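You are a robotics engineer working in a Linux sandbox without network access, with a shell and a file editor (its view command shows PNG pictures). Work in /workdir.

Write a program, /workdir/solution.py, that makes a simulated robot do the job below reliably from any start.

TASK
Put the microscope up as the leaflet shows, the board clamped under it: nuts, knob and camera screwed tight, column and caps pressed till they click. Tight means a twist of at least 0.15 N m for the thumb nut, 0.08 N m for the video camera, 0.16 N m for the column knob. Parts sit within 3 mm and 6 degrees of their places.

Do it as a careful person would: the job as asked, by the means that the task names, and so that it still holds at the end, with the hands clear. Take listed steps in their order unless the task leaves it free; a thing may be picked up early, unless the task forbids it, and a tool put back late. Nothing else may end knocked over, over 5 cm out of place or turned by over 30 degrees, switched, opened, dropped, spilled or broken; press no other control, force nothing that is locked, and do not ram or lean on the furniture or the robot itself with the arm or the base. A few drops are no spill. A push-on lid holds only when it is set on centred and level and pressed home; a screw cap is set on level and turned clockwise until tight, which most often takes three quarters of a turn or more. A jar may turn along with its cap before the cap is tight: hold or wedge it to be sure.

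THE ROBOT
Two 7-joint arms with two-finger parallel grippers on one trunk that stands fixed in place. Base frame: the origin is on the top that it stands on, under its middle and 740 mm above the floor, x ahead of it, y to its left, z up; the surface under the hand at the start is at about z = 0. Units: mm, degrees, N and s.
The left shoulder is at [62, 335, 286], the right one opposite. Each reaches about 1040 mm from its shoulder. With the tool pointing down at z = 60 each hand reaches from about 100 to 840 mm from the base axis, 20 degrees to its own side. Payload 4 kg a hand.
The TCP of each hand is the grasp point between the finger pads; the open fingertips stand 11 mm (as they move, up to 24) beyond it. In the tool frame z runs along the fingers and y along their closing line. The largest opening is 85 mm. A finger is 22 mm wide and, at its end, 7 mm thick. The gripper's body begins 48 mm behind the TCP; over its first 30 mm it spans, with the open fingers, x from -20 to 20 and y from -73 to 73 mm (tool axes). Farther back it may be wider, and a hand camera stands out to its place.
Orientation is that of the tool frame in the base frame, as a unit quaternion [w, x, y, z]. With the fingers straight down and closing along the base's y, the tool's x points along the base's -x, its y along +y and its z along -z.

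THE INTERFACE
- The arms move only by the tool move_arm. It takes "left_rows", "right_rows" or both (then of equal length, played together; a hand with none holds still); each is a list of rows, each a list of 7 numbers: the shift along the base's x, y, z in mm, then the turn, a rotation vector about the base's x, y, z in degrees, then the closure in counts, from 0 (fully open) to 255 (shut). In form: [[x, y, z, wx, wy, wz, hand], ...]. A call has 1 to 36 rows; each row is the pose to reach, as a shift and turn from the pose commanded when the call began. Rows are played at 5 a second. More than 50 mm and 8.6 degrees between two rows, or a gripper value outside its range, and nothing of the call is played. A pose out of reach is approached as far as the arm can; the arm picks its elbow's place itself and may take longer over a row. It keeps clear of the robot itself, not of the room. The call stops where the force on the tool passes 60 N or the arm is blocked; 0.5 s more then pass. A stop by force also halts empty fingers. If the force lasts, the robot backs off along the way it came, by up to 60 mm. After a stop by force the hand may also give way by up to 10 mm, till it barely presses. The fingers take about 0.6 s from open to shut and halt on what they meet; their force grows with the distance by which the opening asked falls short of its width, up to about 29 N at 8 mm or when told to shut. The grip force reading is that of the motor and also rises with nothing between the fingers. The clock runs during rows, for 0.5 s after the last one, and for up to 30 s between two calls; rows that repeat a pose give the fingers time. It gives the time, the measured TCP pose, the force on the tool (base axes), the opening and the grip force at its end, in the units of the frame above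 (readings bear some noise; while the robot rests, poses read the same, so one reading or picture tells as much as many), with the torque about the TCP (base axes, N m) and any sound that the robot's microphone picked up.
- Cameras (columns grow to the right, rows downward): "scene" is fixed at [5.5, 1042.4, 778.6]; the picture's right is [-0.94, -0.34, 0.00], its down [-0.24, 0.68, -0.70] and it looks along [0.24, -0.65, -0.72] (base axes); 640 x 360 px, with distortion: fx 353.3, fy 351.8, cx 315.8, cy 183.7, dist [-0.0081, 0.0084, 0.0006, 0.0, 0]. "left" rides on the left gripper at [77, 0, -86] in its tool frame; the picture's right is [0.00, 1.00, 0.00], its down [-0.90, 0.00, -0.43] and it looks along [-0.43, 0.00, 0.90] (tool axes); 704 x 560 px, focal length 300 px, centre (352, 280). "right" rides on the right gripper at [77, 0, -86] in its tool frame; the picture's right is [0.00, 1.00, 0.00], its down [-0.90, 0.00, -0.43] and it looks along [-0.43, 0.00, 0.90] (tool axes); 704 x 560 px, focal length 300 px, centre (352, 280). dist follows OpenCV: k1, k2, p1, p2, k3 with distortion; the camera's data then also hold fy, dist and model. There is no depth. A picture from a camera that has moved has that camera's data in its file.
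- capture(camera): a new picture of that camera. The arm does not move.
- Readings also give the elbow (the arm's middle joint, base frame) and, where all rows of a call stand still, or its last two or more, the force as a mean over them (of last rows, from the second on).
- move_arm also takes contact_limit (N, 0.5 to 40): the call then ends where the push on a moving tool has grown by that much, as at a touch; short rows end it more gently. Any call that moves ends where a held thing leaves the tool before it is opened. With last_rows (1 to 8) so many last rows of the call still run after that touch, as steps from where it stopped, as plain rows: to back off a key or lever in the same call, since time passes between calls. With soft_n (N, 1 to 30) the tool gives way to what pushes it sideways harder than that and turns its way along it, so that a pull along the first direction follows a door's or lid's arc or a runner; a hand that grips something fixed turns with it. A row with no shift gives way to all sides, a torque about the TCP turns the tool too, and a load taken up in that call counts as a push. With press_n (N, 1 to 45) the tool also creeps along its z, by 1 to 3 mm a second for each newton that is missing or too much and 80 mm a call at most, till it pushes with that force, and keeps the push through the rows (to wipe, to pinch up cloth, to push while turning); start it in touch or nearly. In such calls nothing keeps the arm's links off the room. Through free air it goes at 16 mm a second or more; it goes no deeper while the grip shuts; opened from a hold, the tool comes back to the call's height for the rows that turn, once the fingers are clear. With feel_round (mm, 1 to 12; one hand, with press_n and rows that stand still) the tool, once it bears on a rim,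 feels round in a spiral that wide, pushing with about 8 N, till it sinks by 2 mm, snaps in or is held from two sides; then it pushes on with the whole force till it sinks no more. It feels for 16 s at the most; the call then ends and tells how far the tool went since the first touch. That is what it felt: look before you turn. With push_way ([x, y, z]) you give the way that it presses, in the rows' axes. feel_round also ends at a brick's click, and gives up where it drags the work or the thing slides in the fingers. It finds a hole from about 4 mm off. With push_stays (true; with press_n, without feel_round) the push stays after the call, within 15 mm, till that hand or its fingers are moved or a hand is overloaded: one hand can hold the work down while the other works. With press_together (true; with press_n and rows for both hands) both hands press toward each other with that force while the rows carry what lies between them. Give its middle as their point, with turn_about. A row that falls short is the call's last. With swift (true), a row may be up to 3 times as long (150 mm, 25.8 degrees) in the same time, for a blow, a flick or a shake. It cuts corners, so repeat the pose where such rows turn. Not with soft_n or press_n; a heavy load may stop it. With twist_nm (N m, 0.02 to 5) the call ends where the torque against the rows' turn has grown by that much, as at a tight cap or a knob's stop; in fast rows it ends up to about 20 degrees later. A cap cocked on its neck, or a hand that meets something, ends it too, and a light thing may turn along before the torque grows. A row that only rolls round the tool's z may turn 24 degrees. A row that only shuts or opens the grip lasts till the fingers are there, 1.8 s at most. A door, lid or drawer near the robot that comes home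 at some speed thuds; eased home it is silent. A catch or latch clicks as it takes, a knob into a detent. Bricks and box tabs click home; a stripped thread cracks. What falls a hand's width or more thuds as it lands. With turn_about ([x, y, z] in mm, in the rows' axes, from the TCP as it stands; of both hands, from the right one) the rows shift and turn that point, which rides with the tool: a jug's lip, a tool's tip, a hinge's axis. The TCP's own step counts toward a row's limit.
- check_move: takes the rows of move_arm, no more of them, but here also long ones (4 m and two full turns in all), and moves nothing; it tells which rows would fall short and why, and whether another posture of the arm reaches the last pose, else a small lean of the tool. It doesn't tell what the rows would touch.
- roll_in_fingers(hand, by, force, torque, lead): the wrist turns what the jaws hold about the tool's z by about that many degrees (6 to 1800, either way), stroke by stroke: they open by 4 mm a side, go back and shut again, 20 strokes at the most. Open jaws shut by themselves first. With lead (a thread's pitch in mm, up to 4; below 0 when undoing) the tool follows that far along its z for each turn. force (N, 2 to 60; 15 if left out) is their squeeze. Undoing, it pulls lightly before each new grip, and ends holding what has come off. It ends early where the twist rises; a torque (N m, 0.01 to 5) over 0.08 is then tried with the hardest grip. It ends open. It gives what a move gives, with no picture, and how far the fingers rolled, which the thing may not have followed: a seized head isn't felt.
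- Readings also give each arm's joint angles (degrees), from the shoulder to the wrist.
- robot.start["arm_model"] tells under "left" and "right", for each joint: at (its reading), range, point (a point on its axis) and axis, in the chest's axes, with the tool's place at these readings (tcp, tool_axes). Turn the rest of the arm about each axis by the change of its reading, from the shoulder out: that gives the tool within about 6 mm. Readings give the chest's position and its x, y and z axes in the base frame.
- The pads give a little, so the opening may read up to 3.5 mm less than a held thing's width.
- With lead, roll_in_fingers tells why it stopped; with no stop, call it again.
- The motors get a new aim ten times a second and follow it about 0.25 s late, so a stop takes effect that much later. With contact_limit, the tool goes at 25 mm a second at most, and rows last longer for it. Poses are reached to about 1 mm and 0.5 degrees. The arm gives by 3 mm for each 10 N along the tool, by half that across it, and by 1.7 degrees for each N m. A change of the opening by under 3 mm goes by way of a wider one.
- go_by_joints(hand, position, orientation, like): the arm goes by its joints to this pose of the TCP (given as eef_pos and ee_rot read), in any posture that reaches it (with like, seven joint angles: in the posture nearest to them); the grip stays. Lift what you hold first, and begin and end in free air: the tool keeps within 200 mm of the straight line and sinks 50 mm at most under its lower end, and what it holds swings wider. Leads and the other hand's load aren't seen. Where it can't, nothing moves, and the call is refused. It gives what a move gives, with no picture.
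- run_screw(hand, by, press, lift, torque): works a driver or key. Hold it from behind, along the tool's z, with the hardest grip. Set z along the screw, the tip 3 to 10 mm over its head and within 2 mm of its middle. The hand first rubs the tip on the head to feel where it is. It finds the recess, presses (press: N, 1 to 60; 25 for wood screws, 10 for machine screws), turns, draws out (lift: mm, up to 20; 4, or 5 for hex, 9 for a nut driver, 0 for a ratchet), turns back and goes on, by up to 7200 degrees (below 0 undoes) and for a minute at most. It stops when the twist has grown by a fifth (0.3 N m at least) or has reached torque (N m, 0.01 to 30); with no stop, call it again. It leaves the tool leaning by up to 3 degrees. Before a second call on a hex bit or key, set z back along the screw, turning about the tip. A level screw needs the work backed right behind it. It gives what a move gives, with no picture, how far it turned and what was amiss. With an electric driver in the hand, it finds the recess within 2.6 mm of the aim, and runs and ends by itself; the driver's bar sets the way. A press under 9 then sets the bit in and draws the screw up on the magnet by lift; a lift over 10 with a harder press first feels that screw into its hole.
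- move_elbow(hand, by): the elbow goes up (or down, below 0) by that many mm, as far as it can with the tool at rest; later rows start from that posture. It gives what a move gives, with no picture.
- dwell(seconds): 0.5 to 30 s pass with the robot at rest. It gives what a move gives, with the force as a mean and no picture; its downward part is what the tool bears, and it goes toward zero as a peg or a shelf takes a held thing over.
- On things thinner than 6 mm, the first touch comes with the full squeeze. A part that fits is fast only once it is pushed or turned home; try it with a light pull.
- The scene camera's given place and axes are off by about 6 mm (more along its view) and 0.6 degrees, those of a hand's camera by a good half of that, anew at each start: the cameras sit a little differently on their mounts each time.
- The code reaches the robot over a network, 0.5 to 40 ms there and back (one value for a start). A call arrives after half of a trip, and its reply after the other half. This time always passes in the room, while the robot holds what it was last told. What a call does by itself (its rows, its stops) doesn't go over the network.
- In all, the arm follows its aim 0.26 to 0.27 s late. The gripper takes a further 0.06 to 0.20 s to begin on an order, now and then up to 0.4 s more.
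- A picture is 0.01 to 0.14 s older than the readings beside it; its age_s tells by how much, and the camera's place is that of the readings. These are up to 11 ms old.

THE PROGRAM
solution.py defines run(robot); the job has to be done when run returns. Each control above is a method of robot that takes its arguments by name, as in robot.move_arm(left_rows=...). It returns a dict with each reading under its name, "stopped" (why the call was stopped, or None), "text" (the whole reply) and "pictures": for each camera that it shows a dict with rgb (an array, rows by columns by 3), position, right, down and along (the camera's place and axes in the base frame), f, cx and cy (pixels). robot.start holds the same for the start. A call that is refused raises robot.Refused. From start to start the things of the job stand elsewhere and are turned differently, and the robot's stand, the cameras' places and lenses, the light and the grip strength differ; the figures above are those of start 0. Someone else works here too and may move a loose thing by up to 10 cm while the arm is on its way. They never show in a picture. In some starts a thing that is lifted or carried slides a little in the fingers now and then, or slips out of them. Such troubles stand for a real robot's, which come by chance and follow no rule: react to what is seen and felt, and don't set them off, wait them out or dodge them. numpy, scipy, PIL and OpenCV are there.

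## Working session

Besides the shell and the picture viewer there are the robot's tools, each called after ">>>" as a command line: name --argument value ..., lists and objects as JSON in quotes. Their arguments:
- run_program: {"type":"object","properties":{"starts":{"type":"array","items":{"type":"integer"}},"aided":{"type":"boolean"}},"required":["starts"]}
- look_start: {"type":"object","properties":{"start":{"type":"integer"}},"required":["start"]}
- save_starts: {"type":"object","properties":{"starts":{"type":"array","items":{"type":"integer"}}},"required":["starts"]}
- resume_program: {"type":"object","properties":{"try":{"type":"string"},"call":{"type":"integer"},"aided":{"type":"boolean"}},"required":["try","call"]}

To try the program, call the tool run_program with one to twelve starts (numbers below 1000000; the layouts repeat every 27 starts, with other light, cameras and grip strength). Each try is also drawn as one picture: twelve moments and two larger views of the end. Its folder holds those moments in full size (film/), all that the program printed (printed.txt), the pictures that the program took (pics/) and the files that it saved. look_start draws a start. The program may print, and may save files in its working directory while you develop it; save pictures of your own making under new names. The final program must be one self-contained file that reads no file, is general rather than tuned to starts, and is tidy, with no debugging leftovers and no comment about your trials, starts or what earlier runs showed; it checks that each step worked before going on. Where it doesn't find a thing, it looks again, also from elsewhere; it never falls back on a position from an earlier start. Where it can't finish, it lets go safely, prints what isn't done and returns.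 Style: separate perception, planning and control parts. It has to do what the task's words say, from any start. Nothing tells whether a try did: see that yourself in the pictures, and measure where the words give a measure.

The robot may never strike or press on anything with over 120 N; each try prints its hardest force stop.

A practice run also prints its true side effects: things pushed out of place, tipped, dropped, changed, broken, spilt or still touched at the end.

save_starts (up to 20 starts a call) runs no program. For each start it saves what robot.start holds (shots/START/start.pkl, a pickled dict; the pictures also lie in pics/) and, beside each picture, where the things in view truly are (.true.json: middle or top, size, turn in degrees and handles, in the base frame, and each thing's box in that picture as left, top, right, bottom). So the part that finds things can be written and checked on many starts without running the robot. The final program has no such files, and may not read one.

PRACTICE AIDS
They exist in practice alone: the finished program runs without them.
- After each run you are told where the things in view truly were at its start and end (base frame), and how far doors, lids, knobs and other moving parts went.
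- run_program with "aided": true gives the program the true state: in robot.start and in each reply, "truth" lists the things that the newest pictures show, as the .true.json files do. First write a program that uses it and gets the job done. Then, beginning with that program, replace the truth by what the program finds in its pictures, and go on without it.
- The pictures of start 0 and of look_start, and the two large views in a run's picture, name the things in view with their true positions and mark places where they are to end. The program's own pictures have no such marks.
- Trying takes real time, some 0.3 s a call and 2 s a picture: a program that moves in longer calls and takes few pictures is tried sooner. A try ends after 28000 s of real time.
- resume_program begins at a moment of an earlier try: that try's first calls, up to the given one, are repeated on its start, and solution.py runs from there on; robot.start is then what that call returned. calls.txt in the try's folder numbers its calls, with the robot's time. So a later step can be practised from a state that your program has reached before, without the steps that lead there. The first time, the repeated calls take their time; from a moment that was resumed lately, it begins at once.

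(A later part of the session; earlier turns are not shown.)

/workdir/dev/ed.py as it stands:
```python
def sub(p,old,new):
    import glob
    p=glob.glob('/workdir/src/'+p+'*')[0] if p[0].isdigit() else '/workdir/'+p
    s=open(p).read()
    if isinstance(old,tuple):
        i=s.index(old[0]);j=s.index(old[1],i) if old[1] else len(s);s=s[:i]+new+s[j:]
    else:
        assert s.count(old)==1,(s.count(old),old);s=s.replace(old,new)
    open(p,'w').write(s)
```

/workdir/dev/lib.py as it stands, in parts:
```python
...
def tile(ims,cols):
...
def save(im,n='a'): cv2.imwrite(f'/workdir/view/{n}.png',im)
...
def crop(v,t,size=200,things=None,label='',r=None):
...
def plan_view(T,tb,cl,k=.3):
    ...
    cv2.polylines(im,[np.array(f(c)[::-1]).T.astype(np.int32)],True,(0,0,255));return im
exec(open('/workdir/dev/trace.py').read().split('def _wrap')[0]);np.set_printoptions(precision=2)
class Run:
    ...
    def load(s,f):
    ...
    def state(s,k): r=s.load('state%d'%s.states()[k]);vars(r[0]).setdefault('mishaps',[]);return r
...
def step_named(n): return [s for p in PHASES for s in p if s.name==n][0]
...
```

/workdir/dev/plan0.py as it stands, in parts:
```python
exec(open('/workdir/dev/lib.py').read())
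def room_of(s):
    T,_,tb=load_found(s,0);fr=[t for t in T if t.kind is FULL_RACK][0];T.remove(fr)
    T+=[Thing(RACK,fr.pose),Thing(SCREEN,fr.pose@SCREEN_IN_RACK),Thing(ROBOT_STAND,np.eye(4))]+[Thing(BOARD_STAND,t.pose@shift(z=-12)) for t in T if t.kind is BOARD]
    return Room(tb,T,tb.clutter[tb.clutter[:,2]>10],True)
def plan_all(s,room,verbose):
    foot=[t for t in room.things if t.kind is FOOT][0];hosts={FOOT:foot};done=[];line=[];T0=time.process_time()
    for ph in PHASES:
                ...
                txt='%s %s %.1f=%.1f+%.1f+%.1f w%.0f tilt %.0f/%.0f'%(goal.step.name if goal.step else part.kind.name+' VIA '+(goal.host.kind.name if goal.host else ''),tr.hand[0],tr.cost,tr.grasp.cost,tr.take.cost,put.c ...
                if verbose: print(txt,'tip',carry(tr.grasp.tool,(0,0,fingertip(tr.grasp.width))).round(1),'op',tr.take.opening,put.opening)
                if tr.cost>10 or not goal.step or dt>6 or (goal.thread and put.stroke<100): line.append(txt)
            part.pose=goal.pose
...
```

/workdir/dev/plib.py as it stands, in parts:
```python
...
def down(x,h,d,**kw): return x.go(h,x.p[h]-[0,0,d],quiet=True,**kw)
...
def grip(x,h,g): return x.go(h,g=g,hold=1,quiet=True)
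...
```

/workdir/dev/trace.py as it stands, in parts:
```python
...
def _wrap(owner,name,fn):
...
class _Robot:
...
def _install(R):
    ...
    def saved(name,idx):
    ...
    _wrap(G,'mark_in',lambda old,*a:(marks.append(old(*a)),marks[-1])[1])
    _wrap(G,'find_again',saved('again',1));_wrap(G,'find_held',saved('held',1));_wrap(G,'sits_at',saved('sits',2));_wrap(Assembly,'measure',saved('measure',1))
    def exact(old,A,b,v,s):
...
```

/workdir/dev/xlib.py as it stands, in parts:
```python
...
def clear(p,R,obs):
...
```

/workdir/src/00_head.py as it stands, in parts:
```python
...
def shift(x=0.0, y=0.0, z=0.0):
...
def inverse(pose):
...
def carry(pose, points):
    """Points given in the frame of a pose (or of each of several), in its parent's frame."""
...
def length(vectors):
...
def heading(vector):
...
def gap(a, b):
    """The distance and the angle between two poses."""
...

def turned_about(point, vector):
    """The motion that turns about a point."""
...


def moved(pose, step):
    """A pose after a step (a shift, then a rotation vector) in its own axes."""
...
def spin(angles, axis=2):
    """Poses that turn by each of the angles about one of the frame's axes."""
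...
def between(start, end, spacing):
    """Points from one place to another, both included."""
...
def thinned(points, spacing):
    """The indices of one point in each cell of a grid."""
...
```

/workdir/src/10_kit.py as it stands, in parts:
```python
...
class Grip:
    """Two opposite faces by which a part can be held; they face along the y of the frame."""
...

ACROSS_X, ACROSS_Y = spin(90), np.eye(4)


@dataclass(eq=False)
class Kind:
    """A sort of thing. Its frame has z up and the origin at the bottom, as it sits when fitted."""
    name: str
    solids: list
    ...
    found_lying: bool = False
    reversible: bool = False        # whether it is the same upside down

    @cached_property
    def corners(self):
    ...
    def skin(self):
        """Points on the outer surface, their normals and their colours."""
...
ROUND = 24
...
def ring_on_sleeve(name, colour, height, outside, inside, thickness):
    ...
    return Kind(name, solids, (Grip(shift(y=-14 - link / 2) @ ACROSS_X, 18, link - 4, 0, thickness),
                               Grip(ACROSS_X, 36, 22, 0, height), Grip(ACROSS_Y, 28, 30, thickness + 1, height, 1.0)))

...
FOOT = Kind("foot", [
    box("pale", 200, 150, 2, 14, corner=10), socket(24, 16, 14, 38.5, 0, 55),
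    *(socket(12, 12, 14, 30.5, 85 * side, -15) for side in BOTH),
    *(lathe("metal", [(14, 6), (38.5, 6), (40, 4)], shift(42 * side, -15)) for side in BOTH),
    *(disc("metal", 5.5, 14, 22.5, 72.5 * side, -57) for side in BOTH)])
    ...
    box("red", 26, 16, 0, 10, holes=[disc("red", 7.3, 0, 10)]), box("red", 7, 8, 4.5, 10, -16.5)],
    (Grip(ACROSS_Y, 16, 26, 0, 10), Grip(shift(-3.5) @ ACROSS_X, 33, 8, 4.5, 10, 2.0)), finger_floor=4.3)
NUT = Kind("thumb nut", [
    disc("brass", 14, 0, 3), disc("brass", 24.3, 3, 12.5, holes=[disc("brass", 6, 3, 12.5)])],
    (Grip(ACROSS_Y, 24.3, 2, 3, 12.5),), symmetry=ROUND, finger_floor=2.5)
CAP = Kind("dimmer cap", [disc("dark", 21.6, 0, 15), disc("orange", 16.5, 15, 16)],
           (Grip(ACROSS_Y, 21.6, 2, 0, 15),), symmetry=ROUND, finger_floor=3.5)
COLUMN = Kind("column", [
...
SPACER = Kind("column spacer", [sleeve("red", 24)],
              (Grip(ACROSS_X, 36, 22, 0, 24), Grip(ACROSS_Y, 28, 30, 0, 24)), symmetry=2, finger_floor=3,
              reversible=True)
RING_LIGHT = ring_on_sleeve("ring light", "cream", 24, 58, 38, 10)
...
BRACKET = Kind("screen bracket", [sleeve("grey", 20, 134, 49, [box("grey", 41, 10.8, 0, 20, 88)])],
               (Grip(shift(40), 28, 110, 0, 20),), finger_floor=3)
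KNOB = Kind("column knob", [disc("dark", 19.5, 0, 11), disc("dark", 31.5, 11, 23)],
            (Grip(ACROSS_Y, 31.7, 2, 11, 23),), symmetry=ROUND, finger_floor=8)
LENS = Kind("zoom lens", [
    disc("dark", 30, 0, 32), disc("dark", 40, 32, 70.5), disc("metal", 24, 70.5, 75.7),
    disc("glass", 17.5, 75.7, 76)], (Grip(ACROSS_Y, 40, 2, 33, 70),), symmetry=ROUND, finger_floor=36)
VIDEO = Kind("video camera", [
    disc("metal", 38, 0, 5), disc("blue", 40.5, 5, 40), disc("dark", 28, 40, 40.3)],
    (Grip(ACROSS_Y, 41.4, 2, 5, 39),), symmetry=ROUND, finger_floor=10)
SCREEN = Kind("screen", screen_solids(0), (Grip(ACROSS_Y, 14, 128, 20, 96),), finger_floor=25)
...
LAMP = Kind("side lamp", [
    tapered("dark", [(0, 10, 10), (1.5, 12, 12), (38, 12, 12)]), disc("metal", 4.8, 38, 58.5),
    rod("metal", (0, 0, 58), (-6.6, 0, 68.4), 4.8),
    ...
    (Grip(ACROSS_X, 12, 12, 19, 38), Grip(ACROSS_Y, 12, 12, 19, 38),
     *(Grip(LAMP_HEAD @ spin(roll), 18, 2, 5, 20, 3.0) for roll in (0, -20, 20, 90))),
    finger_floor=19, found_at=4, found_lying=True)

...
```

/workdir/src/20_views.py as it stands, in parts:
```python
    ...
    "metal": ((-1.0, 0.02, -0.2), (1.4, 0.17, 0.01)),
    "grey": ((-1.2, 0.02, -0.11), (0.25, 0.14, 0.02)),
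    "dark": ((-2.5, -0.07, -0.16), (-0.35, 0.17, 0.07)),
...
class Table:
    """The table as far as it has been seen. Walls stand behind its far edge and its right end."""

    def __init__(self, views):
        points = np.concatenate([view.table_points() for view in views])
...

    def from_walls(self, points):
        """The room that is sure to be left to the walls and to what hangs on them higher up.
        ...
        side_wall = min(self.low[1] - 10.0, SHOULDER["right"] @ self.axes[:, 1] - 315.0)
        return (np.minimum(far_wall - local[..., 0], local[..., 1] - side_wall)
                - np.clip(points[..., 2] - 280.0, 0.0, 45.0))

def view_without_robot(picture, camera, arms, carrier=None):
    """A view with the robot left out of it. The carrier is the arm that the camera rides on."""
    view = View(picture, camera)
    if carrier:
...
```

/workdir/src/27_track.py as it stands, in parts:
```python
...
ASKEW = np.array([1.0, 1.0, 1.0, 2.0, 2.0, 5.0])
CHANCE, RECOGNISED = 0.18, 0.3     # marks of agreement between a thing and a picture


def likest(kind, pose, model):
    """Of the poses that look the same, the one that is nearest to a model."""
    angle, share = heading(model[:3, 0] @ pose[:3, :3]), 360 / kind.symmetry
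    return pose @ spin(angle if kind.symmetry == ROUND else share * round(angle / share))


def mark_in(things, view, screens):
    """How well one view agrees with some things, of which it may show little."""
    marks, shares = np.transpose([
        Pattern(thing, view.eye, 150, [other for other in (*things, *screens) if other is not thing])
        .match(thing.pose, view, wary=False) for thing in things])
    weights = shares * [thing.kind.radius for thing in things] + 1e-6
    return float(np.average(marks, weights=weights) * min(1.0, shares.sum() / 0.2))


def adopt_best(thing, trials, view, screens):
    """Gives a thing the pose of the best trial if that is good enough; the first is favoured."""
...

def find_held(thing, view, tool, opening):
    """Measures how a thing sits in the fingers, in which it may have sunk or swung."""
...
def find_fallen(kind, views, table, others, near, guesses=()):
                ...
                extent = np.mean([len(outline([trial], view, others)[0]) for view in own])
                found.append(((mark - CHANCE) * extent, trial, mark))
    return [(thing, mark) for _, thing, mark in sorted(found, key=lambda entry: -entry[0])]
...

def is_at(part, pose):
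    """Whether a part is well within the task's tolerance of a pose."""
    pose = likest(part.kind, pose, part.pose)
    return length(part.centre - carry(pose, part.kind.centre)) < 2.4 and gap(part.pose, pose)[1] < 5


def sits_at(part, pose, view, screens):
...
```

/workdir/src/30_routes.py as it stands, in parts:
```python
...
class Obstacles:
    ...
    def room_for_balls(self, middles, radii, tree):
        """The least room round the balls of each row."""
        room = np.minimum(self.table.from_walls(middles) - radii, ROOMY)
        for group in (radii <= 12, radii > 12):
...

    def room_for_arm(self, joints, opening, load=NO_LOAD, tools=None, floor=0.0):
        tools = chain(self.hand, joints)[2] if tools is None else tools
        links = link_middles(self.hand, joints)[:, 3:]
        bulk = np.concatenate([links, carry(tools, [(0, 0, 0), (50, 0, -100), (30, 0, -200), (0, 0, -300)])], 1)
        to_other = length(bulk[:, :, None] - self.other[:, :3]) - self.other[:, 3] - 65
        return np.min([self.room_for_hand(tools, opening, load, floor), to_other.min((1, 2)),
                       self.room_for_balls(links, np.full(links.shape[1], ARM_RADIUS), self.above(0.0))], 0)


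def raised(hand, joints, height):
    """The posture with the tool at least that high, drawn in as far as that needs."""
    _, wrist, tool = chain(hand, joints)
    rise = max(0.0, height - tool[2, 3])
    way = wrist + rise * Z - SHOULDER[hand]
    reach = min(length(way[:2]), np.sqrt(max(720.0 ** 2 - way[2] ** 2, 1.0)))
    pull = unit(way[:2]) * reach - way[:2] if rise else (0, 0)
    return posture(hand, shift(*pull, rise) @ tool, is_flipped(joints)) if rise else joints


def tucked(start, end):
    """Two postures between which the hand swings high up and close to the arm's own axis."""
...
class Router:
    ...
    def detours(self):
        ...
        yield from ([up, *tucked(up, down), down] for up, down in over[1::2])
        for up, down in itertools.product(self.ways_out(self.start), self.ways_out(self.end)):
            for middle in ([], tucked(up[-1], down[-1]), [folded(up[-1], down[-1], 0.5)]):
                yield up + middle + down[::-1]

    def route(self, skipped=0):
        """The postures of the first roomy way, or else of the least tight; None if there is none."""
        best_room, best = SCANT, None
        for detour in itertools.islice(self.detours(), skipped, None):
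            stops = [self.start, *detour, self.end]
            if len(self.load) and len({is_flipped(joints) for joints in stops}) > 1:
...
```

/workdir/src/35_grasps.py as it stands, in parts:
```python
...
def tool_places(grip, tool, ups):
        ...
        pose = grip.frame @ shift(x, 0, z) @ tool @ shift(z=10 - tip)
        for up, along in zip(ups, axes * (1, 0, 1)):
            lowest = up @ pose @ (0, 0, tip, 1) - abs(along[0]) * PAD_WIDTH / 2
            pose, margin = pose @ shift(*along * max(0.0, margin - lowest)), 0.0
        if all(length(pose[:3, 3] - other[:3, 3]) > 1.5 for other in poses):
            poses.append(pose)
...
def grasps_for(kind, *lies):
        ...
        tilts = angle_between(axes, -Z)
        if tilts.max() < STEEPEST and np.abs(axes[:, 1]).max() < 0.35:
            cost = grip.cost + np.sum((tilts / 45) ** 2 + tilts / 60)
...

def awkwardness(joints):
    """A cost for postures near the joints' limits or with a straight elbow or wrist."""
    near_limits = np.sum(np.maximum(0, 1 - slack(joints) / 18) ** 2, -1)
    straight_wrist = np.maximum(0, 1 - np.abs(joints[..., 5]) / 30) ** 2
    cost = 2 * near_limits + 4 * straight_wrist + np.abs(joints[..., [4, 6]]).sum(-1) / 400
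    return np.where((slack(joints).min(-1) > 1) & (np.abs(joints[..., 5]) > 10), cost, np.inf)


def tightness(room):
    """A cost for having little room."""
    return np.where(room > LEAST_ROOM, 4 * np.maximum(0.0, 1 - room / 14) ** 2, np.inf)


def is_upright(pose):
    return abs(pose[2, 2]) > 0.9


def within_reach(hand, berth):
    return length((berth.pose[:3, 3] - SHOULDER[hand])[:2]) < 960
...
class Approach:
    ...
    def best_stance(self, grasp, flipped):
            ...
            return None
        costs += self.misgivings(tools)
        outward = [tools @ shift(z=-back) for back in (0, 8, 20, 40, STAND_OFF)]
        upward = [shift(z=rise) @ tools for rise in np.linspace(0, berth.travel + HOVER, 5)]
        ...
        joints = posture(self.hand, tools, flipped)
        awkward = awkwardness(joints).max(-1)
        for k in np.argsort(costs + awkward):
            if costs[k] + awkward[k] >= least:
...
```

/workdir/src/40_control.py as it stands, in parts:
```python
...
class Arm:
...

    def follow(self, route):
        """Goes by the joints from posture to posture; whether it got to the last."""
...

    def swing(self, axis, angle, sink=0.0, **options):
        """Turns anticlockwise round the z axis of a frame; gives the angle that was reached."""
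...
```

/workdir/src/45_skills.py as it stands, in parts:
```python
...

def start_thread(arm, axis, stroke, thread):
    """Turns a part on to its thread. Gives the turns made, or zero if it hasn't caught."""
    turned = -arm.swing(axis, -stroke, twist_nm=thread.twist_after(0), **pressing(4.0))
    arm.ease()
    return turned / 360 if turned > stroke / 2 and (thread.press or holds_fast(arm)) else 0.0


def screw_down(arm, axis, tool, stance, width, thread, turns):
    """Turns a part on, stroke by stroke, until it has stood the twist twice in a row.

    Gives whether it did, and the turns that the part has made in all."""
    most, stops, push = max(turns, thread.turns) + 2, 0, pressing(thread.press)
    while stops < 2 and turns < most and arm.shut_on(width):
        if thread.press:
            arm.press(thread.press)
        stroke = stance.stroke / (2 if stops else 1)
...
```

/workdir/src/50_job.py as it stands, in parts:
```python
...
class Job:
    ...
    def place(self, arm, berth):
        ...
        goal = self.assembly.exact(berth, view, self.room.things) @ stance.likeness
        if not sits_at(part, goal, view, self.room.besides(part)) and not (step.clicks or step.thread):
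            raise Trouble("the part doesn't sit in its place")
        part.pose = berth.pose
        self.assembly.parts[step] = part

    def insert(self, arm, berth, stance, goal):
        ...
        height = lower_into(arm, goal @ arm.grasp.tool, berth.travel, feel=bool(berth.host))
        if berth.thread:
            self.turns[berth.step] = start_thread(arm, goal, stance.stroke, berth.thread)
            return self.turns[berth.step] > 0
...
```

```bash
cd /workdir && cat > /tmp/e.py <<'E'
exec(open('dev/ed.py').read())
# kit
sub('10','''    reversible: bool = False        # whether it is the same upside down
''','''    reversible: bool = False        # whether it is the same upside down
    wobble: float = 1.0             # how many times more than other parts it can lean in its place
''')
sub('10','(Grip(shift(40), 28, 110, 0, 20),), finger_floor=3)','(Grip(shift(40), 28, 110, 0, 20),), finger_floor=3, reversible=True)')
sub('10','18, 2, 5, 20, 3.0)','18, 2, 5, 20, 4.0)')
sub('10','finger_floor=19, found_at=4, found_lying=True)','finger_floor=19, found_at=4, found_lying=True, wobble=1.7)')
# views
sub('20','"grey": ((-1.2, 0.02, -0.11), (0.25, 0.14, 0.02))','"grey": ((-1.2, 0.01, -0.13), (0.7, 0.15, 0.02))')
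sub('20','''    """The table as far as it has been seen. Walls stand behind its far edge and its right end."""''','''    """The table as far as it has been seen.

    Walls may stand behind its far edge and its right end, and a counter beyond its left end."""''')
sub('20',('        return (np.minimum(far_wall','\n\ndef view_without'),'''        to_walls = np.minimum(far_wall - local[..., 0], local[..., 1] - side_wall)
        to_counter = np.maximum(self.high[1] + 90.0 - local[..., 1], points[..., 2] - 305.0)
        return np.minimum(to_walls - np.clip(points[..., 2] - 280.0, 0.0, 45.0), to_counter)
''')
# track
sub('27','''CHANCE, RECOGNISED''','''IN_SOCKET = np.array([0.1, 0.1, 0.1, 2.0, 3.0, 4.0])
CHANCE, RECOGNISED''')
sub('27',('def adopt_best','def find_held'),'''def adopt_best(thing, trials, view, screens, enough=RECOGNISED):
    """Gives a thing the pose of the best trial if that is good enough; the first is favoured."""
    marks = np.array([mark_in([trial], view, screens) for trial in trials])
    marks[1:] *= 0.88
    if marks.max() < enough:
        return False
    thing.pose = likest(thing.kind, trials[marks.argmax()].pose, thing.pose)
    return True


def find_placed(part, pose, view, screens):
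    """Measures a part that has been let go at about a pose. False if the view doesn't show it."""
    trials = [Thing(part.kind, start) for start in (pose, pose, part.pose)]
    fit(trials[:1], [view], IN_SOCKET, (10, 5, 3, 2), pose @ shift(z=7), screens)
    for trial in trials[1:]:
        fit([trial], [view], ASKEW, (6, 3, 2), screens=screens)
    return adopt_best(part, trials, view, screens, (CHANCE + RECOGNISED) / 2)


def find_again(thing, view, table, others):
    """Measures a loose thing from close by, though it may have been moved. False if it is gone."""
    kind, level = thing.kind, thing.pose[2, 2] > 0.9999 and thing.kind is not SCREEN
    if kind is LAMP and is_upright(thing.pose):
        return find_placed(thing, thing.pose, view, others)
    trials = [Thing(kind, turned_about(thing.centre, angle * Z) @ thing.pose)
              for angle in ((0, 180) if kind.symmetry == 1 else (0,))]
    rests = [shift(*-thing.pose[:2, 3]) @ thing.pose] + kind.found_lying * kind.usual_rests
    trials += [found for found, mark in Finder([view], table).find(kind, 1, others, rests)
               if mark > CONVINCING and length(found.centre - thing.centre) < 140]
    for trial in trials:
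        fit([trial], [view], ON_TABLE, (10, 5), screens=others)
        fit([trial], [view], ON_TABLE if level else LEANING, (3, 2), screens=others)
    return adopt_best(thing, trials, view, others)


''')
sub('27',('def is_at',None),'''def is_at(part, pose):
    """Whether a part sits at a pose, as nearly as its play lets it."""
    kind, pose = part.kind, likest(part.kind, pose, part.pose)
    off = (part.centre - carry(pose, kind.centre)) / (kind.wobble, kind.wobble, 1)
    return length(off) < 2.4 and gap(part.pose, pose)[1] < 5 * kind.wobble
''')
sub('35',('def is_upright','def within_reach'),'')
sub('00','def turned_about(','''def is_upright(pose):
    return abs(pose[2, 2]) > 0.9


def turned_about(''')
# routes
sub('30',('    def room_for_arm','def raised'),'''    def room_for_arm(self, joints, opening, load=NO_LOAD, tools=None, floor=0.0):
        tools = chain(self.hand, joints)[2] if tools is None else tools
        links = link_middles(self.hand, joints)[:, 3:]
        radii = np.full(links.shape[1], ARM_RADIUS)
        return np.min([self.room_for_hand(tools, opening, load, floor),
                       self.room_for_balls(links, radii, self.above(0.0)),
                       self.room_to_robot(tools, links)], 0)

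    def room_to_robot(self, tools, links):
        """The room beyond the distance that the robot keeps from its other arm and its bases."""
        hand = carry(tools, [(0, 0, 0), (50, 0, -100), (30, 0, -200), (0, 0, -300)])
        bulk = np.concatenate([links, hand], 1)
        to_other = length(bulk[:, :, None] - self.other[:, :3]) - self.other[:, 3] - 65
        axis = carry(tools, [(0, 0, 0), (0, 0, -48), (0, 0, -100)])[:, :, None]
        off = np.maximum(axis - list(SHOULDER.values()), (-np.inf, -np.inf, 0))
        to_bases = length(off).min(2) - (84, 96, 106)
        return np.minimum(to_other.min((1, 2)), 3 * to_bases.min(1))


''')
sub('30','''        for up, down in itertools.product(self.ways_out(self.start), self.ways_out(self.end)):
            for middle in ([], tucked(up[-1], down[-1]), [folded(up[-1], down[-1], 0.5)]):
                yield up + middle + down[::-1]
''','''        for up, down in itertools.product(self.ways_out(self.start), self.ways_out(self.end)):
            first, last = tucked(up[-1], down[-1])
            middles = [[], [first, last], [folded(up[-1], down[-1], 0.5)]]
            if is_flipped(self.start) != is_flipped(self.end):
                middles += [[first, last, folded(last, down[-1], 1.0)],
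                            [folded(up[-1], first, 0.0), first, last]]
            for middle in middles:
                yield up + middle + down[::-1]
''')
# grasps
sub('35','''        costs += self.misgivings(tools)
        outward''','''        misgivings = self.misgivings(tools)
        outward''')
sub('35','awkward = awkwardness(joints).max(-1)\n','awkward = awkwardness(joints).max(-1) + misgivings\n')
# control
sub('40',('    def follow','    def swing'),'''    def reach(self, joints):
        """Goes to a posture by the joints; where that is refused, along the same way by rows."""
        tool = chain(self.hand, joints)[2]
        orientation = np.roll(Rotation.from_matrix(tool[:3, :3]).as_quat(), 1)
        try:
            self.call(self.robot.go_by_joints, hand=self.hand, like=joints.tolist(),
                      position=tool[:3, 3].tolist(), orientation=orientation.tolist())
        except Refusal:
            if is_flipped(joints) != is_flipped(self.joints):
                return False
            tools = chain(self.hand, between(self.joints, joints, 2.0))[2]
            for first in range(1, len(tools), 36):
                self.play(tools[first:first + 36])
                if self.stopped or gap(self.pose, tools[first:first + 36][-1])[0] > 10:
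                    return False
        return not self.stopped

    def follow(self, route):
        """Goes from posture to posture, and a little way back where it can't go on."""
        for joints in route:
            start = self.pose
            if not self.reach(joints):
                self.glide(self.toward(start, min(1.0, 30 / max(*gap(self.pose, start), 1))))
                return False
        return True

''')
sub('45',('def start_thread','def screw_down'),'''def start_thread(arm, axis, stroke, thread):
    """Turns a part on to its thread. Gives the turns made, or zero if it hasn't caught.

    On a loose counterpart it is pressed level before and after, since a pull would tell nothing."""
    push = max(4.0, thread.press / 2)
    if thread.press:
        arm.press(push)
    turned = -arm.swing(axis, -stroke, twist_nm=thread.twist_after(0), **pressing(push))
    if thread.press:
        arm.press(thread.press)
    arm.ease()
    return turned / 360 if turned > stroke / 2 and (thread.press or holds_fast(arm)) else 0.0


''')
sub('50',('        if not sits_at(','        part.pose = berth.pose\n'),'''        if not (step.clicks or step.thread):
            if not find_placed(part, goal, view, self.room.besides(part)):
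                raise Lost(part, "the part isn't to be seen in its place")
            if not is_at(part, goal):
                raise Trouble("the part doesn't sit in its place")
''')
sub('50','''        if berth.thread:
            self.turns[berth.step] = start''','''        if berth.host and height < -2.5 * SEATED:
            return False
        if berth.thread:
            self.turns[berth.step] = start''')
sub('dev/trace.py',"_wrap(G,'sits_at',saved('sits',2))","_wrap(G,'find_placed',saved('sits',2))")
E
python /tmp/e.py; sed -n '/def place/,/def insert/p' src/50_job.py; cat dev/rt.py | head -30
```

```text
    def place(self, arm, berth):
        """Puts the held part into a berth, lets go and checks that it sits there."""
        part, step = arm.part, berth.step
        for _ in range(3):
            stance, goal = self.hover(arm, berth)
            if self.insert(arm, berth, stance, goal):
                break
            lift_out(arm, max(0.0, goal[2, 3] + berth.travel - part.pose[2, 3]))
        else:
            raise Trouble("the part doesn't go into its place")
        withdraw(arm, stance.opening)
        if not step:
            part.pose = goal
            return
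        view = self.body.look(arm)
        self.assembly.measure(view, self.room)
        goal = self.assembly.exact(berth, view, self.room.things) @ stance.likeness
        if not (step.clicks or step.thread):
            if not find_placed(part, goal, view, self.room.besides(part)):
                raise Lost(part, "the part isn't to be seen in its place")
            if not is_at(part, goal):
                raise Trouble("the part doesn't sit in its place")
        part.pose = berth.pose
        self.assembly.parts[step] = part

    def insert(self, arm, berth, stance, goal):
exec(open('dev/lib.py').read());np.set_printoptions(precision=0)
def show(r):
    print(r.start,r.end,r.end_rooms,[round(float(max(-999,min(99,r.tightest([r.start,*d,r.end]))))) for d in r.detours()])
R=Run('030_start111');V=[R.view(n) for n in (1,2,3)];room=Room(Table(V),[Thing(ROBOT_STAND,np.eye(4))]);st=R.load('v1')[2]
j=st['left'][0];show(Router(Obstacles(room,'left',st['right'][0]),j,PARKED[0],85))
R=Run('030_start117');room,A,*_=R.state(-1);room.mishaps.clear();goal=A.berth_for(step_named('left side lamp'))
tr=plan_transfer(room,{'left':.5,'right':0},[t for t in room.besides(*A.things) if t.kind is LAMP],goal);print(tr.hand,room.table.high[0]-SHOULDER['left']@room.table.axes[:,0])
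show(Router(Obstacles(room,'left'),PARKED[0],posture(tr.hand,tr.part.pose@tr.take.likeness@tr.grasp.tool@shift(z=-STAND_OFF),is_flipped(tr.take.joints)),85))
R=Run('030_start113');room,A,*_=R.state([k for k,n in enumerate(R.states()) if n<1134][-1]);goal=A.berth_for(step_named('right side lamp'))
tr=plan_transfer(room,{'left':.5,'right':0},[t for t in room.besides(*A.things) if t.kind is LAMP],goal);print(tr.hand,tr.goal is goal,tr.cost)
ob=Obstacles(room,tr.hand,without=[tr.part]);f=is_flipped(tr.take.joints);put=Approach(ob,tr.goal).stance(tr.grasp,f)
P=carry(inverse(tr.grasp.tool),LAMP.skin[0]);load=np.insert(P[thinned(P,12.0)],3,8.0,axis=1)
show(Router(ob,posture(tr.hand,shift(z=58)@tr.part.pose@tr.grasp.tool,f),posture(tr.hand,shift(z=58)@tr.goal.pose@tr.grasp.tool,f),12,load))
```

```bash
cd /workdir && cat > /tmp/e.py <<'E'
exec(open('dev/ed.py').read())
sub('50','if berth.host and height < -2.5 * SEATED:','if berth.host and height < -2.5 * SEATED and not arm.clicked:')
sub('27',('def likest','def mark_in'),'''def likest(kind, pose, model):
    """Of the poses that look the same, the one that is nearest to a model."""
    angle, share = heading(model[:3, 0] @ pose[:3, :3]), 360 / kind.symmetry
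    return pose @ spin(angle if kind.symmetry == ROUND else share * round(angle / share))


def rolled_level(thing):
    """The thing; if it is round, turned about its axis so that its grip lies level."""
    roll = heading(thing.pose[2]) if thing.kind.symmetry == ROUND else 0.0
    return Thing(thing.kind, thing.pose @ spin(roll))


''')
sub('27','found.append(((mark - CHANCE) * extent, trial, mark))','found.append(((mark - CHANCE) * extent, rolled_level(trial), mark))')
sub('35','''        for up, along in zip(ups, axes * (1, 0, 1)):
            lowest = up @ pose @ (0, 0, tip, 1) - abs(along[0]) * PAD_WIDTH / 2
            pose, margin = pose @ shift(*along * max(0.0, margin - lowest)), 0.0
''','''        for up, slope, along in zip(ups, np.abs(axes), axes * (1, 0, 1)):
            lowest = up @ pose @ (0, 0, tip, 1) - slope[:2] @ (PAD_WIDTH / 2, grip.width / 2 + 10)
            pose, margin = pose @ shift(*along * max(0.0, margin - lowest) / (along @ along)), 0.0
''')
sub('35','np.abs(axes[:, 1]).max() < 0.35:','np.abs(axes[:, 1]).max() < 0.75:')
E
python /tmp/e.py; cat > /tmp/a.py <<'E'
exec(open('dev/lib.py').read())
R=Run('030_start109');print(sorted(glob.glob(R.d+'fallen*')))
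room,A,*_=R.state(-1)
f=sorted(int(x.split('fallen')[1][:-4]) for x in glob.glob(R.d+'fallen*'))[-1]
a=R.load('fallen%d'%f);r=find_fallen(*a);t=r[0][0];print(r[0][1],t.centre,t.pose[2])
room.things=[x for x in room.things if x.kind is not VIDEO]+[t];room.mishaps.clear()
goal=A.berth_for(step_named('video camera'));t0=time.time()
tr=plan_transfer(room,{'left':0,'right':0},[t],goal);print(tr and (tr.hand,tr.cost,tr.goal is goal),time.time()-t0)
save(tile([crop(v,t,250,r=110) for v in a[1]],4))
E
python /tmp/a.py; python dev/rt.py | cut -c1-400; python dev/plan0.py 0 1 2 3 4 5 6 8 9
```

```text
['/workdir/runs/030_start109/rec/fallen84.pkl', '/workdir/runs/030_start109/rec/fallen88.pkl', '/workdir/runs/030_start109/rec/fallen92.pkl', '/workdir/runs/030_start109/rec/fallen96.pkl']
0.606179401616424 [444.18 267.85  20.16] [ 1.    0.    0.   20.16]
None 1.0346615314483643
[ 22.  37. -18.  52.  11.  93. 144.] [-110.    0.    0.   80.    0.  100.    0.] [15. 25.] [-666, -666, -666, -666, -666, -666, -681, 99, 99, 99, -666, 99, -672, -666, 99, -672, -666, 99, -672, -666, 99, -672, -666, 99, -672, -666, 99, -672, -681, 99, -689, -681, 99, -689, -681, 99, -689]
left 276.79608858857085
[-110.    0.    0.   80.    0.  100.    0.] [  40.   73.    0.   59.  169. -110.   -8.] [25. 25.] [-999, -999, -999, -999, -999, -999, -999, -999, -999, -999, -999, -999, -999, -999, -999, -999, -999, -999, -999, -999, -999, -999, -999, 0, -584, 99, 0, -999, 0, -584, 99, 0, -999, 0, -584, 99, 0]
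right True 6.820951432748272
[43. 46.  0. 87. 24. 76. 31.] [104.  52.   0.  72.  30.  78.  46.] [17.  4.] [-35, -32, -33, -33, -34, -35, -999, -4, 1, -999, -33, -4, -4, -40, -4, -3, -22, -4, -3]
0 37s column VIA  l 10.7=1.0+0.1+0.2 w24 tilt 0/-0 2.5s | side lamp VIA rack l 16.5=5.2+0.1+3.3 w12 tilt -22/65 11.8s | side lamp VIA  l 16.2=1.5+0.1+0.1 w12 tilt -6/-5 4.2s | side lamp VIA rack r 12.0=5.2+0.9+0.6 w12 tilt -33/55 1.7s
1 17s side lamp VIA foot l 15.9=5.4+0.7+0.8 w12 tilt -42/45 5.6s | side lamp VIA  l 12.1=1.4+0.0+0.3 w12 tilt 2/2 1.4s
2 80s board clamp VIA  r 8.2=2.2+0.3+0.6 w16 tilt -15/-15 0.8s | lower spacer r 4.8=2.2+0.2+2.3 w28 tilt -25/-25 6.6s | side lamp VIA  r 20.2=1.4+0.3+0.1 w12 tilt -3/-2 52.2s | side lamp VIA foot l 15.9=5.6+0.5+0.3 w12 tilt 53/-35 9.4s | side lamp VIA rack r 11.2=5.3+0.0+0.5 w12 tilt -33/55 2.2s
3 22s lower spacer l 5.2=2.3+0.8+2.1 w36 tilt -25/-25 6.1s | side lamp VIA rack r 15.3=5.2+0.6+0.7 w12 tilt -44/45 7.2s | side lamp VIA  r 14.6=1.4+0.1+0.4 w12 tilt 2/2 1.0s | left side lamp l 10.2=7.3+2.7+0.2 w12 tilt 63/-25 0.3s
4 15s side lamp VIA rack l 17.6=5.6+1.0+1.1 w12 tilt 53/-35 5.0s | side lamp VIA  r 16.0=1.8+0.5+0.1 w12 tilt -6/-2 1.2s | left side lamp l 11.2=7.9+0.6+2.7 w12 tilt 63/-25 0.4s
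5 26s side lamp VIA rack l 14.9=5.1+0.2+0.6 w12 tilt -33/55 11.1s
6 18s side lamp VIA foot r 15.2=4.9+1.1+0.2 w12 tilt 32/-55 6.0s
8 34s board clamp VIA  l 11.8=4.8+1.6+0.1 w16 tilt -35/-35 0.7s | lower spacer l 4.5=2.3+0.1+2.1 w36 tilt -25/-25 6.1s | screen bracket NONE 3s | side lamp VIA foot l 15.4=5.2+0.4+0.9 w12 tilt 32/-55 15.4s
9 34s lower spacer r 4.3=2.3+0.0+1.9 w36 tilt -25/-25 8.9s | side lamp VIA rack r 18.4=5.2+2.0+1.0 w12 tilt -23/65 13.8s | side lamp VIA  r 17.1=1.8+0.6+0.3 w12 tilt 8/9 1.9s | left side lamp l 12.0=7.3+2.7+0.8 w12 tilt 63/-25 0.4s
```

View /workdir/view/a.png

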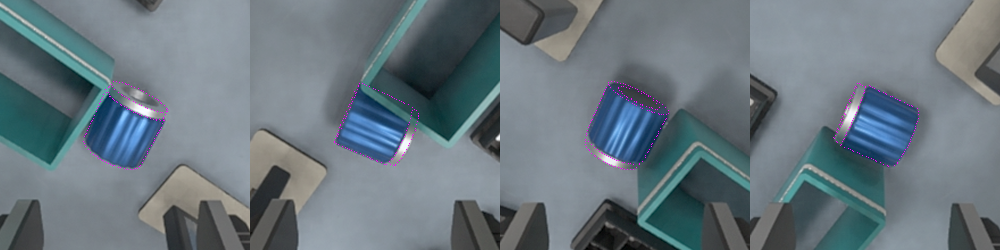

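```bash
cd /workdir && cat > /tmp/e.py <<'E'
exec(open('dev/ed.py').read())
sub('10','''ACROSS_X, ACROSS_Y = spin(90), np.eye(4)
''','''ACROSS_X, ACROSS_Y = spin(90), np.eye(4)


def by_ends(height, breadth):
    """The grip on a part's top and bottom, for when it has fallen on its side."""
    return Grip(shift(z=height / 2) @ spin(90, 0), height, breadth, -breadth / 2, breadth / 2, 1.0)
''')
sub('10','33, 8, 4.5, 10, 2.0)), finger','33, 8, 4.5, 10, 2.0),\n     by_ends(10, 16)), finger')
sub('10','24.3, 2, 3, 12.5),)','24.3, 2, 3, 12.5), by_ends(12.5, 12))')
sub('10','21.6, 2, 0, 15),)','21.6, 2, 0, 15), by_ends(16, 14))')
sub('10','Grip(ACROSS_Y, 28, 30, 0, 24)), symmetry=2, finger_floor=3,\n              reversible','Grip(ACROSS_Y, 28, 30, 0, 24), by_ends(24, 28)),\n              symmetry=2, finger_floor=3, reversible')
sub('10','31.7, 2, 11, 23),)','31.7, 2, 11, 23), by_ends(23, 16))')
sub('10','41.4, 2, 5, 39),)','41.4, 2, 5, 39), by_ends(40.3, 30))')
sub('10','(Grip(ACROSS_Y, 40, 2, 33, 70),), symmetry','\n    (Grip(ACROSS_Y, 40, 2, 33, 70), Grip(ACROSS_Y, 30, 2, 1, 31, 2.0), by_ends(76, 20)),\n    symmetry')
sub('10','Grip(ACROSS_X, 36, 22, 0, height), Grip(ACROSS_Y, 28, 30, thickness + 1, height, 1.0)))','Grip(ACROSS_X, 36, 22, 0, height), by_ends(height, 28),\n                               Grip(ACROSS_Y, 28, 30, thickness + 1, height, 1.0)))')
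sub('10','28, 110, 0, 20),), finger','28, 110, 0, 20), by_ends(20, 28)), finger')
E
python /tmp/e.py; python /tmp/a.py | tail -1; cat > /tmp/b.py <<'E'
__name__='x';exec(open('dev/plan0.py').read())
room=room_of(8);b=[t for t in room.things if t.kind is BRACKET][0];f=[t for t in room.things if t.kind is FOOT][0]
print(b.centre,heading(b.pose[:3,0]),f.centre,heading(f.pose[:3,0]),room.table.low,room.table.high)
save(plan_view(room.things,room.table,room.clutter,.4))
E
python /tmp/b.py; python dev/plan0.py 8 | cut -c1-110
```

```text
('right', np.float64(11.667599820373484), False) 1.6345465183258057
[ 634.72 -347.42   10.02] -89.70291484048909 [218.36 -45.2    9.23] 72.89284639334534 [  -76.76 -1231.33] [703.56 558.43]
stage plate r 2.9=1.7+0.2+1.1 w54 tilt 0/0 1.6s tip [4.  0.  1.2] op 70.0 70.0
logic board r 3.4=2.7+0.3+0.4 w28 tilt 0/0 0.1s tip [0.  0.  0.4] op 44.0 44.0
right board clamp l 2.6=1.9+0.4+0.4 w16 tilt 0/-0 0.2s tip [0.  0.  4.3] op 32.0 32.0
board clamp VIA  l 11.8=4.8+1.6+0.1 w16 tilt -35/-35 0.8s tip [-1.7  0.   7.5] op 32.0 32.0
left board clamp r 2.9=2.3+0.3+0.3 w16 tilt -7/-7 0.1s tip [1.2 0.  5.6] op 32.0 32.0
right thumb nut l 1.9=1.9+0.0+0.0 w24 tilt 0/-0 str 140 0.1s tip [0.  0.  2.5] op 40.3 40.3
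left thumb nut l 2.6=2.4+0.2+0.0 w24 tilt -7/-7 str 140 0.1s tip [1.2 0.  3.8] op 40.3 40.3
right dimmer cap l 2.2=2.1+0.0+0.1 w22 tilt -7/-7 0.3s tip [1.2 0.  4.8] op 37.6 37.6
left dimmer cap r 6.0=5.4+0.6+0.1 w22 tilt -35/-35 2.1s tip [-1.7  0.   9.8] op 37.6 37.6
column l 5.8=5.0+0.5+0.3 w24 tilt 34/-55 0.1s tip [-0.  -2.  66.4] op 40.0 40.0
lower spacer l 4.5=2.3+0.1+2.1 w36 tilt -25/-25 7.7s tip [0.  0.2 7.6] op 52.0 52.0
ring light l 2.9=1.8+0.3+0.8 w18 tilt -7/-7 1.0s tip [ -0.  -30.3   2.5] op 34.0 34.0
lens arm l 2.0=1.4+0.3+0.3 w18 tilt -7/-7 0.5s tip [ -0.  -33.3   2.5] op 34.0 34.0
upper spacer l 1.8=0.7+0.1+1.0 w36 tilt 0/-0 0.8s tip [0. 0. 3.] op 52.0 52.0
column knob r 1.7=1.7+0.0+0.0 w32 tilt -7/-7 str 140 0.1s tip [-1.2  0.   9.3] op 47.7 47.7
zoom lens l 1.6=1.4+0.0+0.2 w40 tilt 15/15 0.3s tip [-2.6  0.  38.8] op 56.0 56.0
video camera l 1.2=0.9+0.3+0.0 w41 tilt -7/-7 str 140 0.4s tip [-1.2  0.  11.3] op 57.4 57.4
side lamp VIA foot l 15.4=5.2+0.4+0.9 w12 tilt 32/-55 15.9s tip [ 0.  1. 28.] op 28.0 28.0
right side lamp r 6.5=3.7+0.2+2.7 w12 tilt -35/-35 2.4s tip [-1.7  0.  28.3] op 28.0 28.0
left side lamp r 5.6=5.0+0.5+0.1 w12 tilt 32/-55 0.1s tip [-0. -0. 28.] op 28.0 28.0
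screen r 0.7=0.4+0.2+0.0 w14 tilt -0/0 0.6s tip [ 0.  0. 38.] op 30.0 30.0
8 39s board clamp VIA  l 11.8=4.8+1.6+0.1 w16 tilt -35/-35 0.8s | lower spacer l 4.5=2.3+0.1+2.1 w36 tilt -25/
```

View /workdir/view/a.png

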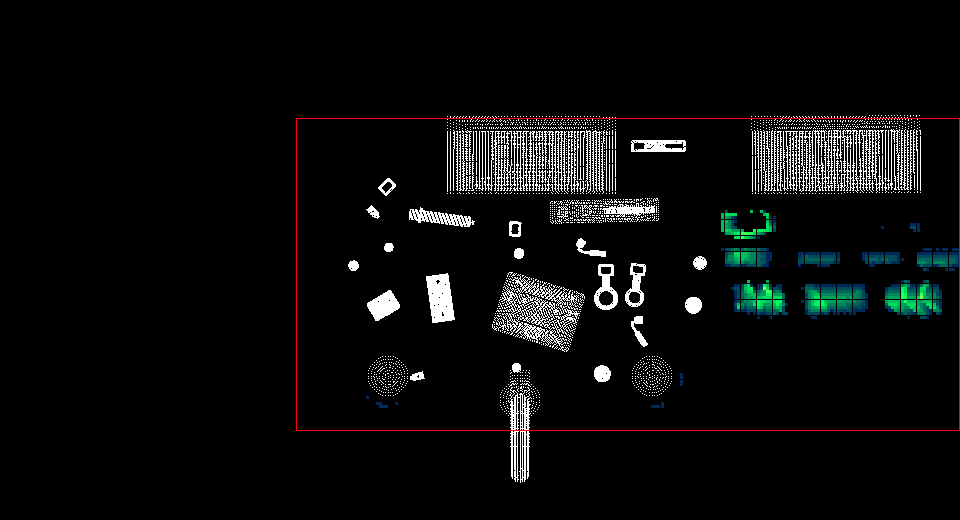

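```bash
cd /workdir && cat > /tmp/b.py <<'E'
__name__='x';exec(open('dev/plan0.py').read())
room=room_of(8);b=[t for t in room.things if t.kind is BRACKET][0];print(b.pose,room.table.axes)
P=Planner(room,{'left':0,'right':0},b);tr=P.transfer(P.source,P.source,40);print(P.source.travel,tr and (tr.cost,tr.hand,tr.grasp.tool[:3,2]))
ob=Obstacles(room,'right',without=[b]);seen=set()
for g in grasps_for(BRACKET,P.source.lie):
    t=b.pose@g.tool;key=tuple(t[:3,:3].round(1).ravel())
    if key in seen: continue
    seen.add(key);T=np.array([t,t@shift(z=-70),shift(z=45)@t]);j=posture('right',T);l=link_middles('right',j)[:,3:]
    print(t[:3,2],t[:3,0],ob.room_for_hand(T,44,floor=1.2).round(),ob.room_for_balls(l,np.full(l.shape[1],56.),ob.above(0.)).round(),awkwardness(j).round())
E
python /tmp/b.py | head -40
```

```text
[[   0.01    1.      0.    634.46]
 [  -1.      0.01    0.   -296.91]
 [   0.     -0.      1.      0.01]
 [   0.      0.      0.      1.  ]] [[ 1. -0.]
 [ 0.  1.]
 [ 0.  0.]]
3.0 None
[-0. -0. -1.] [-0.01  1.   -0.  ] [-11. -11. -11.] [25. 25. 25.] [0. 0. 0.]
[-0. -0. -1.] [ 0.01 -1.    0.  ] [-11. -11. -11.] [25. 25. 25.] [0. 0. 0.]
[-0.    0.12 -0.99] [-0.01  0.99  0.12] [-11. -11. -11.] [25. 25. 25.] [0. 0. 0.]
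[-0.    0.12 -0.99] [ 0.01 -0.99 -0.12] [-11. -11. -11.] [25. 25. 25.] [0. 0. 0.]
[ 0.   -0.12 -0.99] [-0.01  0.99 -0.12] [-11. -21. -11.] [25. 25. 25.] [0. 0. 0.]
[ 0.   -0.12 -0.99] [ 0.01 -0.99  0.12] [-11. -11. -11.] [25. 25. 25.] [0. 0. 0.]
[-0.    0.26 -0.97] [-0.01  0.97  0.26] [-12. -12. -12.] [25. 25. 25.] [0. 0. 0.]
[-0.    0.26 -0.97] [ 0.01 -0.97 -0.26] [-12. -12. -12.] [25. 25. 25.] [0. 0. 0.]
[ 0.   -0.26 -0.97] [-0.01  0.97 -0.26] [-26. -27. -19.] [25. 25. 25.] [0. 0. 0.]
[ 0.   -0.26 -0.97] [ 0.01 -0.97  0.26] [-11. -11. -11.] [25. 25. 25.] [0. 0. 0.]
[-0.    0.42 -0.91] [-0.    0.91  0.42] [  5. -12. -12.] [25. 25. 25.] [0. 0. 0.]
[-0.    0.42 -0.91] [ 0.   -0.91 -0.42] [  5. -12. -12.] [25. 25. 25.] [0. 0. 0.]
[ 0.   -0.42 -0.91] [-0.    0.91 -0.42] [-37. -36. -22.] [25. 25. 25.] [0. 0. 0.]
[ 0.   -0.42 -0.91] [ 0.   -0.91  0.42] [-37. -36. -22.] [25. 25. 25.] [0. 0. 0.]
[ 0.   -0.57 -0.82] [-0.    0.82 -0.57] [-45. -44. -41.] [25. 25. 25.] [0. 0. 0.]
[ 0.   -0.57 -0.82] [ 0.   -0.82  0.57] [-45. -44. -41.] [25. 25. 25.] [0. 0. 0.]
[-0.    0.57 -0.82] [-0.    0.82  0.57] [  3. -12. -12.] [25. 25. 25.] [0. 0. 0.]
[-0.    0.57 -0.82] [ 0.   -0.82 -0.57] [  3. -12. -12.] [25. 25. 25.] [0. 0. 0.]
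[ 0.   -0.71 -0.71] [-0.    0.71 -0.71] [-44. -44. -44.] [12. 25. 25.] [0. 0. 0.]
[ 0.   -0.71 -0.71] [ 0.   -0.71  0.71] [-44. -44. -44.] [12. 25. 25.] [0. 0. 0.]
[-0.    0.71 -0.71] [-0.    0.71  0.71] [-39. -27. -18.] [16. 25. 25.] [0. 0. 0.]
[-0.    0.71 -0.71] [ 0.   -0.71 -0.71] [-39. -27. -18.] [16. 25. 25.] [0. 0. 0.]
[-0.    0.82 -0.57] [-0.    0.57  0.82] [-56. -45. -41.] [-11.   8.  11.] [0. 0. 0.]
[-0.    0.82 -0.57] [ 0.   -0.57 -0.82] [-56. -45. -41.] [-11.   8.  11.] [0. 0. 0.]
[ 0.   -0.82 -0.57] [-0.    0.57 -0.82] [-56. -47. -44.] [-10.  10.  13.] [0. 0. 0.]
[ 0.   -0.82 -0.57] [ 0.   -0.57  0.82] [-56. -47. -44.] [-10.  10.  13.] [0. 0. 0.]
[-0.    0.91 -0.42] [-0.    0.42  0.91] [-35. -49. -56.] [-36. -23. -14.] [0. 0. 0.]
[-0.    0.91 -0.42] [ 0.   -0.42 -0.91] [-43. -49. -56.] [-36. -23. -14.] [0. 0. 0.]
[ 0.   -0.91 -0.42] [-0.    0.42 -0.91] [-43. -51. -58.] [-35. -20. -12.] [0. 0. 0.]
[ 0.   -0.91 -0.42] [ 0.   -0.42  0.91] [-37. -51. -58.] [-35. -20. -12.] [0. 0. 0.]
```

```bash
cd /workdir && cat > /tmp/e.py <<'E'
exec(open('dev/ed.py').read())
sub('20',('    def from_walls','\n\ndef view_without'),'''    def room_to_walls(self, middles, radii):
        """The room between balls and the walls, of which none stands close by an arm's base.

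        Where something might hang on a wall or a counter might stand, the room counts as scant."""
        local, heights = middles @ self.axes, middles[..., 2]
        far_wall = max(self.high[0] + 25.0, SHOULDER["left"] @ self.axes[:, 0] + 315.0)
        side_wall = min(self.low[1] - 10.0, SHOULDER["right"] @ self.axes[:, 1] - 315.0)
        to_walls = np.minimum(far_wall - local[..., 0], local[..., 1] - side_wall) - radii
        to_hangings = to_walls - np.clip(heights - 280.0, 0.0, 45.0)
        to_counter = np.maximum(self.high[1] + 75.0 - local[..., 1], heights - 330.0) - radii
        doubtful = np.minimum(to_hangings, to_counter)
        return np.minimum(to_walls, np.maximum(doubtful, (doubtful + 45.0) / 8))
''')
sub('30','self.table.from_walls(middles) - radii','self.table.room_to_walls(middles, radii)')
sub('dev/plan0.py',"                if verbose: print(txt","""                ob=Obstacles(room,tr.hand);f=is_flipped(tr.take.joints);J=lambda t:posture(tr.hand,t,f);P=carry(inverse(tr.grasp.tool),part.kind.skin[0]);load=np.insert(P[thinned(P,12.0)],3,8.0,axis=1)
                r1=Router(ob,PARKED[0],J(a@shift(z=-STAND_OFF)),tr.take.opening).route();ob=Obstacles(room,tr.hand,without=[part])
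                r2=Router(ob,J(shift(z=tr.source.travel+HOVER)@a),J(shift(z=goal.travel+HOVER)@b),tr.grasp.width,load).route()
                part.pose=goal.pose;r3=Router(Obstacles(room,tr.hand),J(b@shift(z=-STAND_OFF)),PARKED[0],put.opening).route()
                if None in [r and 1 for r in (r1,r2,r3)]: line.append('NOROUTE %s %s'%([r is not None for r in (r1,r2,r3)],txt))
                if verbose: print(txt""")
sub('dev/plan0.py',"if tr.cost>10 or not goal.step or dt>6 or (goal.thread and put.stroke<100): line.append(txt)","if tr.cost>10 or not goal.step or dt>15 or (goal.thread and put.stroke<100): line.append(txt if part.kind is not LAMP else 'L%.0f'%tr.cost+'h'*(tr.grasp.width>15)+'v'*(not goal.step))")
E
python /tmp/e.py; (python dev/plan0.py $(seq 0 2 26) > /tmp/p0 2>&1 &  python dev/plan0.py $(seq 1 2 25) > /tmp/p1 2>&1; wait); sort -n /tmp/p0 /tmp/p1 | cut -c1-330
```

```text
                                               ~~~~~~~^^^
                                               ~~~~~~~^^^
           ~~~~~~~~~~^^^^^
           ~~~~~~~~~~^^^^^
    T,_,tb=load_found(s,0);fr=[t for t in T if t.kind is FULL_RACK][0];T.remove(fr)
    T,_,tb=load_found(s,0);fr=[t for t in T if t.kind is FULL_RACK][0];T.remove(fr)
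    for s in map(int,sys.argv[1:]): plan_all(s,room_of(s),len(sys.argv)==2)
    for s in map(int,sys.argv[1:]): plan_all(s,room_of(s),len(sys.argv)==2)
  File "/workdir/dev/plan0.py", line 3, in room_of
  File "/workdir/dev/plan0.py", line 3, in room_of
  File "/workdir/dev/plan0.py", line 33, in <module>
  File "/workdir/dev/plan0.py", line 33, in <module>
  File "<string>", line 49, in load_found
  File "<string>", line 49, in load_found
0 42s column VIA  l 10.7=1.0+0.1+0.2 w24 tilt 0/-0 2.6s | L17v | L14v
FileNotFoundError: [Errno 2] No such file or directory: '/workdir/dev/found/14.pkl'
FileNotFoundError: [Errno 2] No such file or directory: '/workdir/dev/found/15.pkl'
Traceback (most recent call last):
Traceback (most recent call last):
1 21s L16v | L12v
2 80s board clamp VIA  r 8.2=2.2+0.3+0.6 w16 tilt -15/-15 0.8s | L20v | L16v | L11v
3 26s L15v | L15v | L10
4 19s L17v | L16v | L11
5 32s L15v | NOROUTE [True, False, False] right side lamp r 6.7=3.7+0.1+2.8 w12 tilt -35/-35 2.1s
6 22s L15v
7 18s L15v
8 34s board clamp VIA  l 11.8=4.8+1.6+0.1 w16 tilt -35/-35 0.7s | L15v
9 33s L18v | L17v | L12
10 52s L20v | L16v | L11v
11 72s L20v | L13h | L11v
12 26s L18v | L10v
13 32s L18v | L25hv | L16v
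```

```bash
cd /workdir && cat > /tmp/e.py <<'E'
exec(open('dev/ed.py').read())
sub('35',('def awkwardness','def tightness'),'''def awkwardness(joints):
    """A cost for postures near the joints' limits, with a straight wrist or across the trunk."""
    near_limits = np.sum(np.maximum(0, 1 - slack(joints) / 18) ** 2, -1)
    straight_wrist = np.maximum(0, 1 - np.abs(joints[..., 5]) / 30) ** 2
    across_trunk = np.maximum(0, joints[..., 0] - 82) / 5
    twisted = np.abs(joints[..., [4, 6]]).sum(-1) / 400
    cost = 2 * near_limits + 4 * straight_wrist + across_trunk + twisted
    return np.where((slack(joints).min(-1) > 1) & (np.abs(joints[..., 5]) > 10), cost, np.inf)


''')
sub('dev/plan0.py',"def room_of(s):\n","""def room_of(s):
    for d in sorted(glob.glob('runs/*_start*'),reverse=True):
        if int(d.split('start')[1])%27==s and int(d[5:8])>=29 and glob.glob(d+'/rec/state*'):
            R=Run(d[5:]);r=R.state(0)
            if not r[2]: return r[0]
""")
E
python /tmp/e.py; (python dev/plan0.py 5 14 16 18 20 22 > /tmp/p0 2>&1 &  python dev/plan0.py 15 17 19 21 25 > /tmp/p1 2>&1; wait); sort -n /tmp/p0 /tmp/p1 | cut -c1-330; ./mk; rm -rf runs/00[2-9]* runs/01[0-4]* runs/01[89]* runs/02[0-8]*; df -h . | tail -1
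```

```text
5 40s L18v
14 34s board clamp VIA  r 11.3=4.9+0.8+0.4 w33 tilt -15/-15 0.8s | L17v | L10
15 52s logic board r 10.9=8.9+1.6+0.4 w28 tilt 35/35 0.3s | left thumb nut l 5.9=4.3+0.0+1.6 w24 tilt -25/-25 str 90 0.9s | L15v | L19v | L15v
16 30s L15v | L11v
17 64s L21v | L16v | L14v
18 27s L16v | L18v | L11v
19 26s L17v | L16v | L12v
20 25s L17v | L10v
21 40s stage plate l 16.2=6.2+8.6+1.4 w54 tilt 15/15 4.8s | L18v | L14v | L14v
22 29s L18v | L15v
25 32s L15v | L13v
/dev/vda        252G  3.9G   78G   5% /
```

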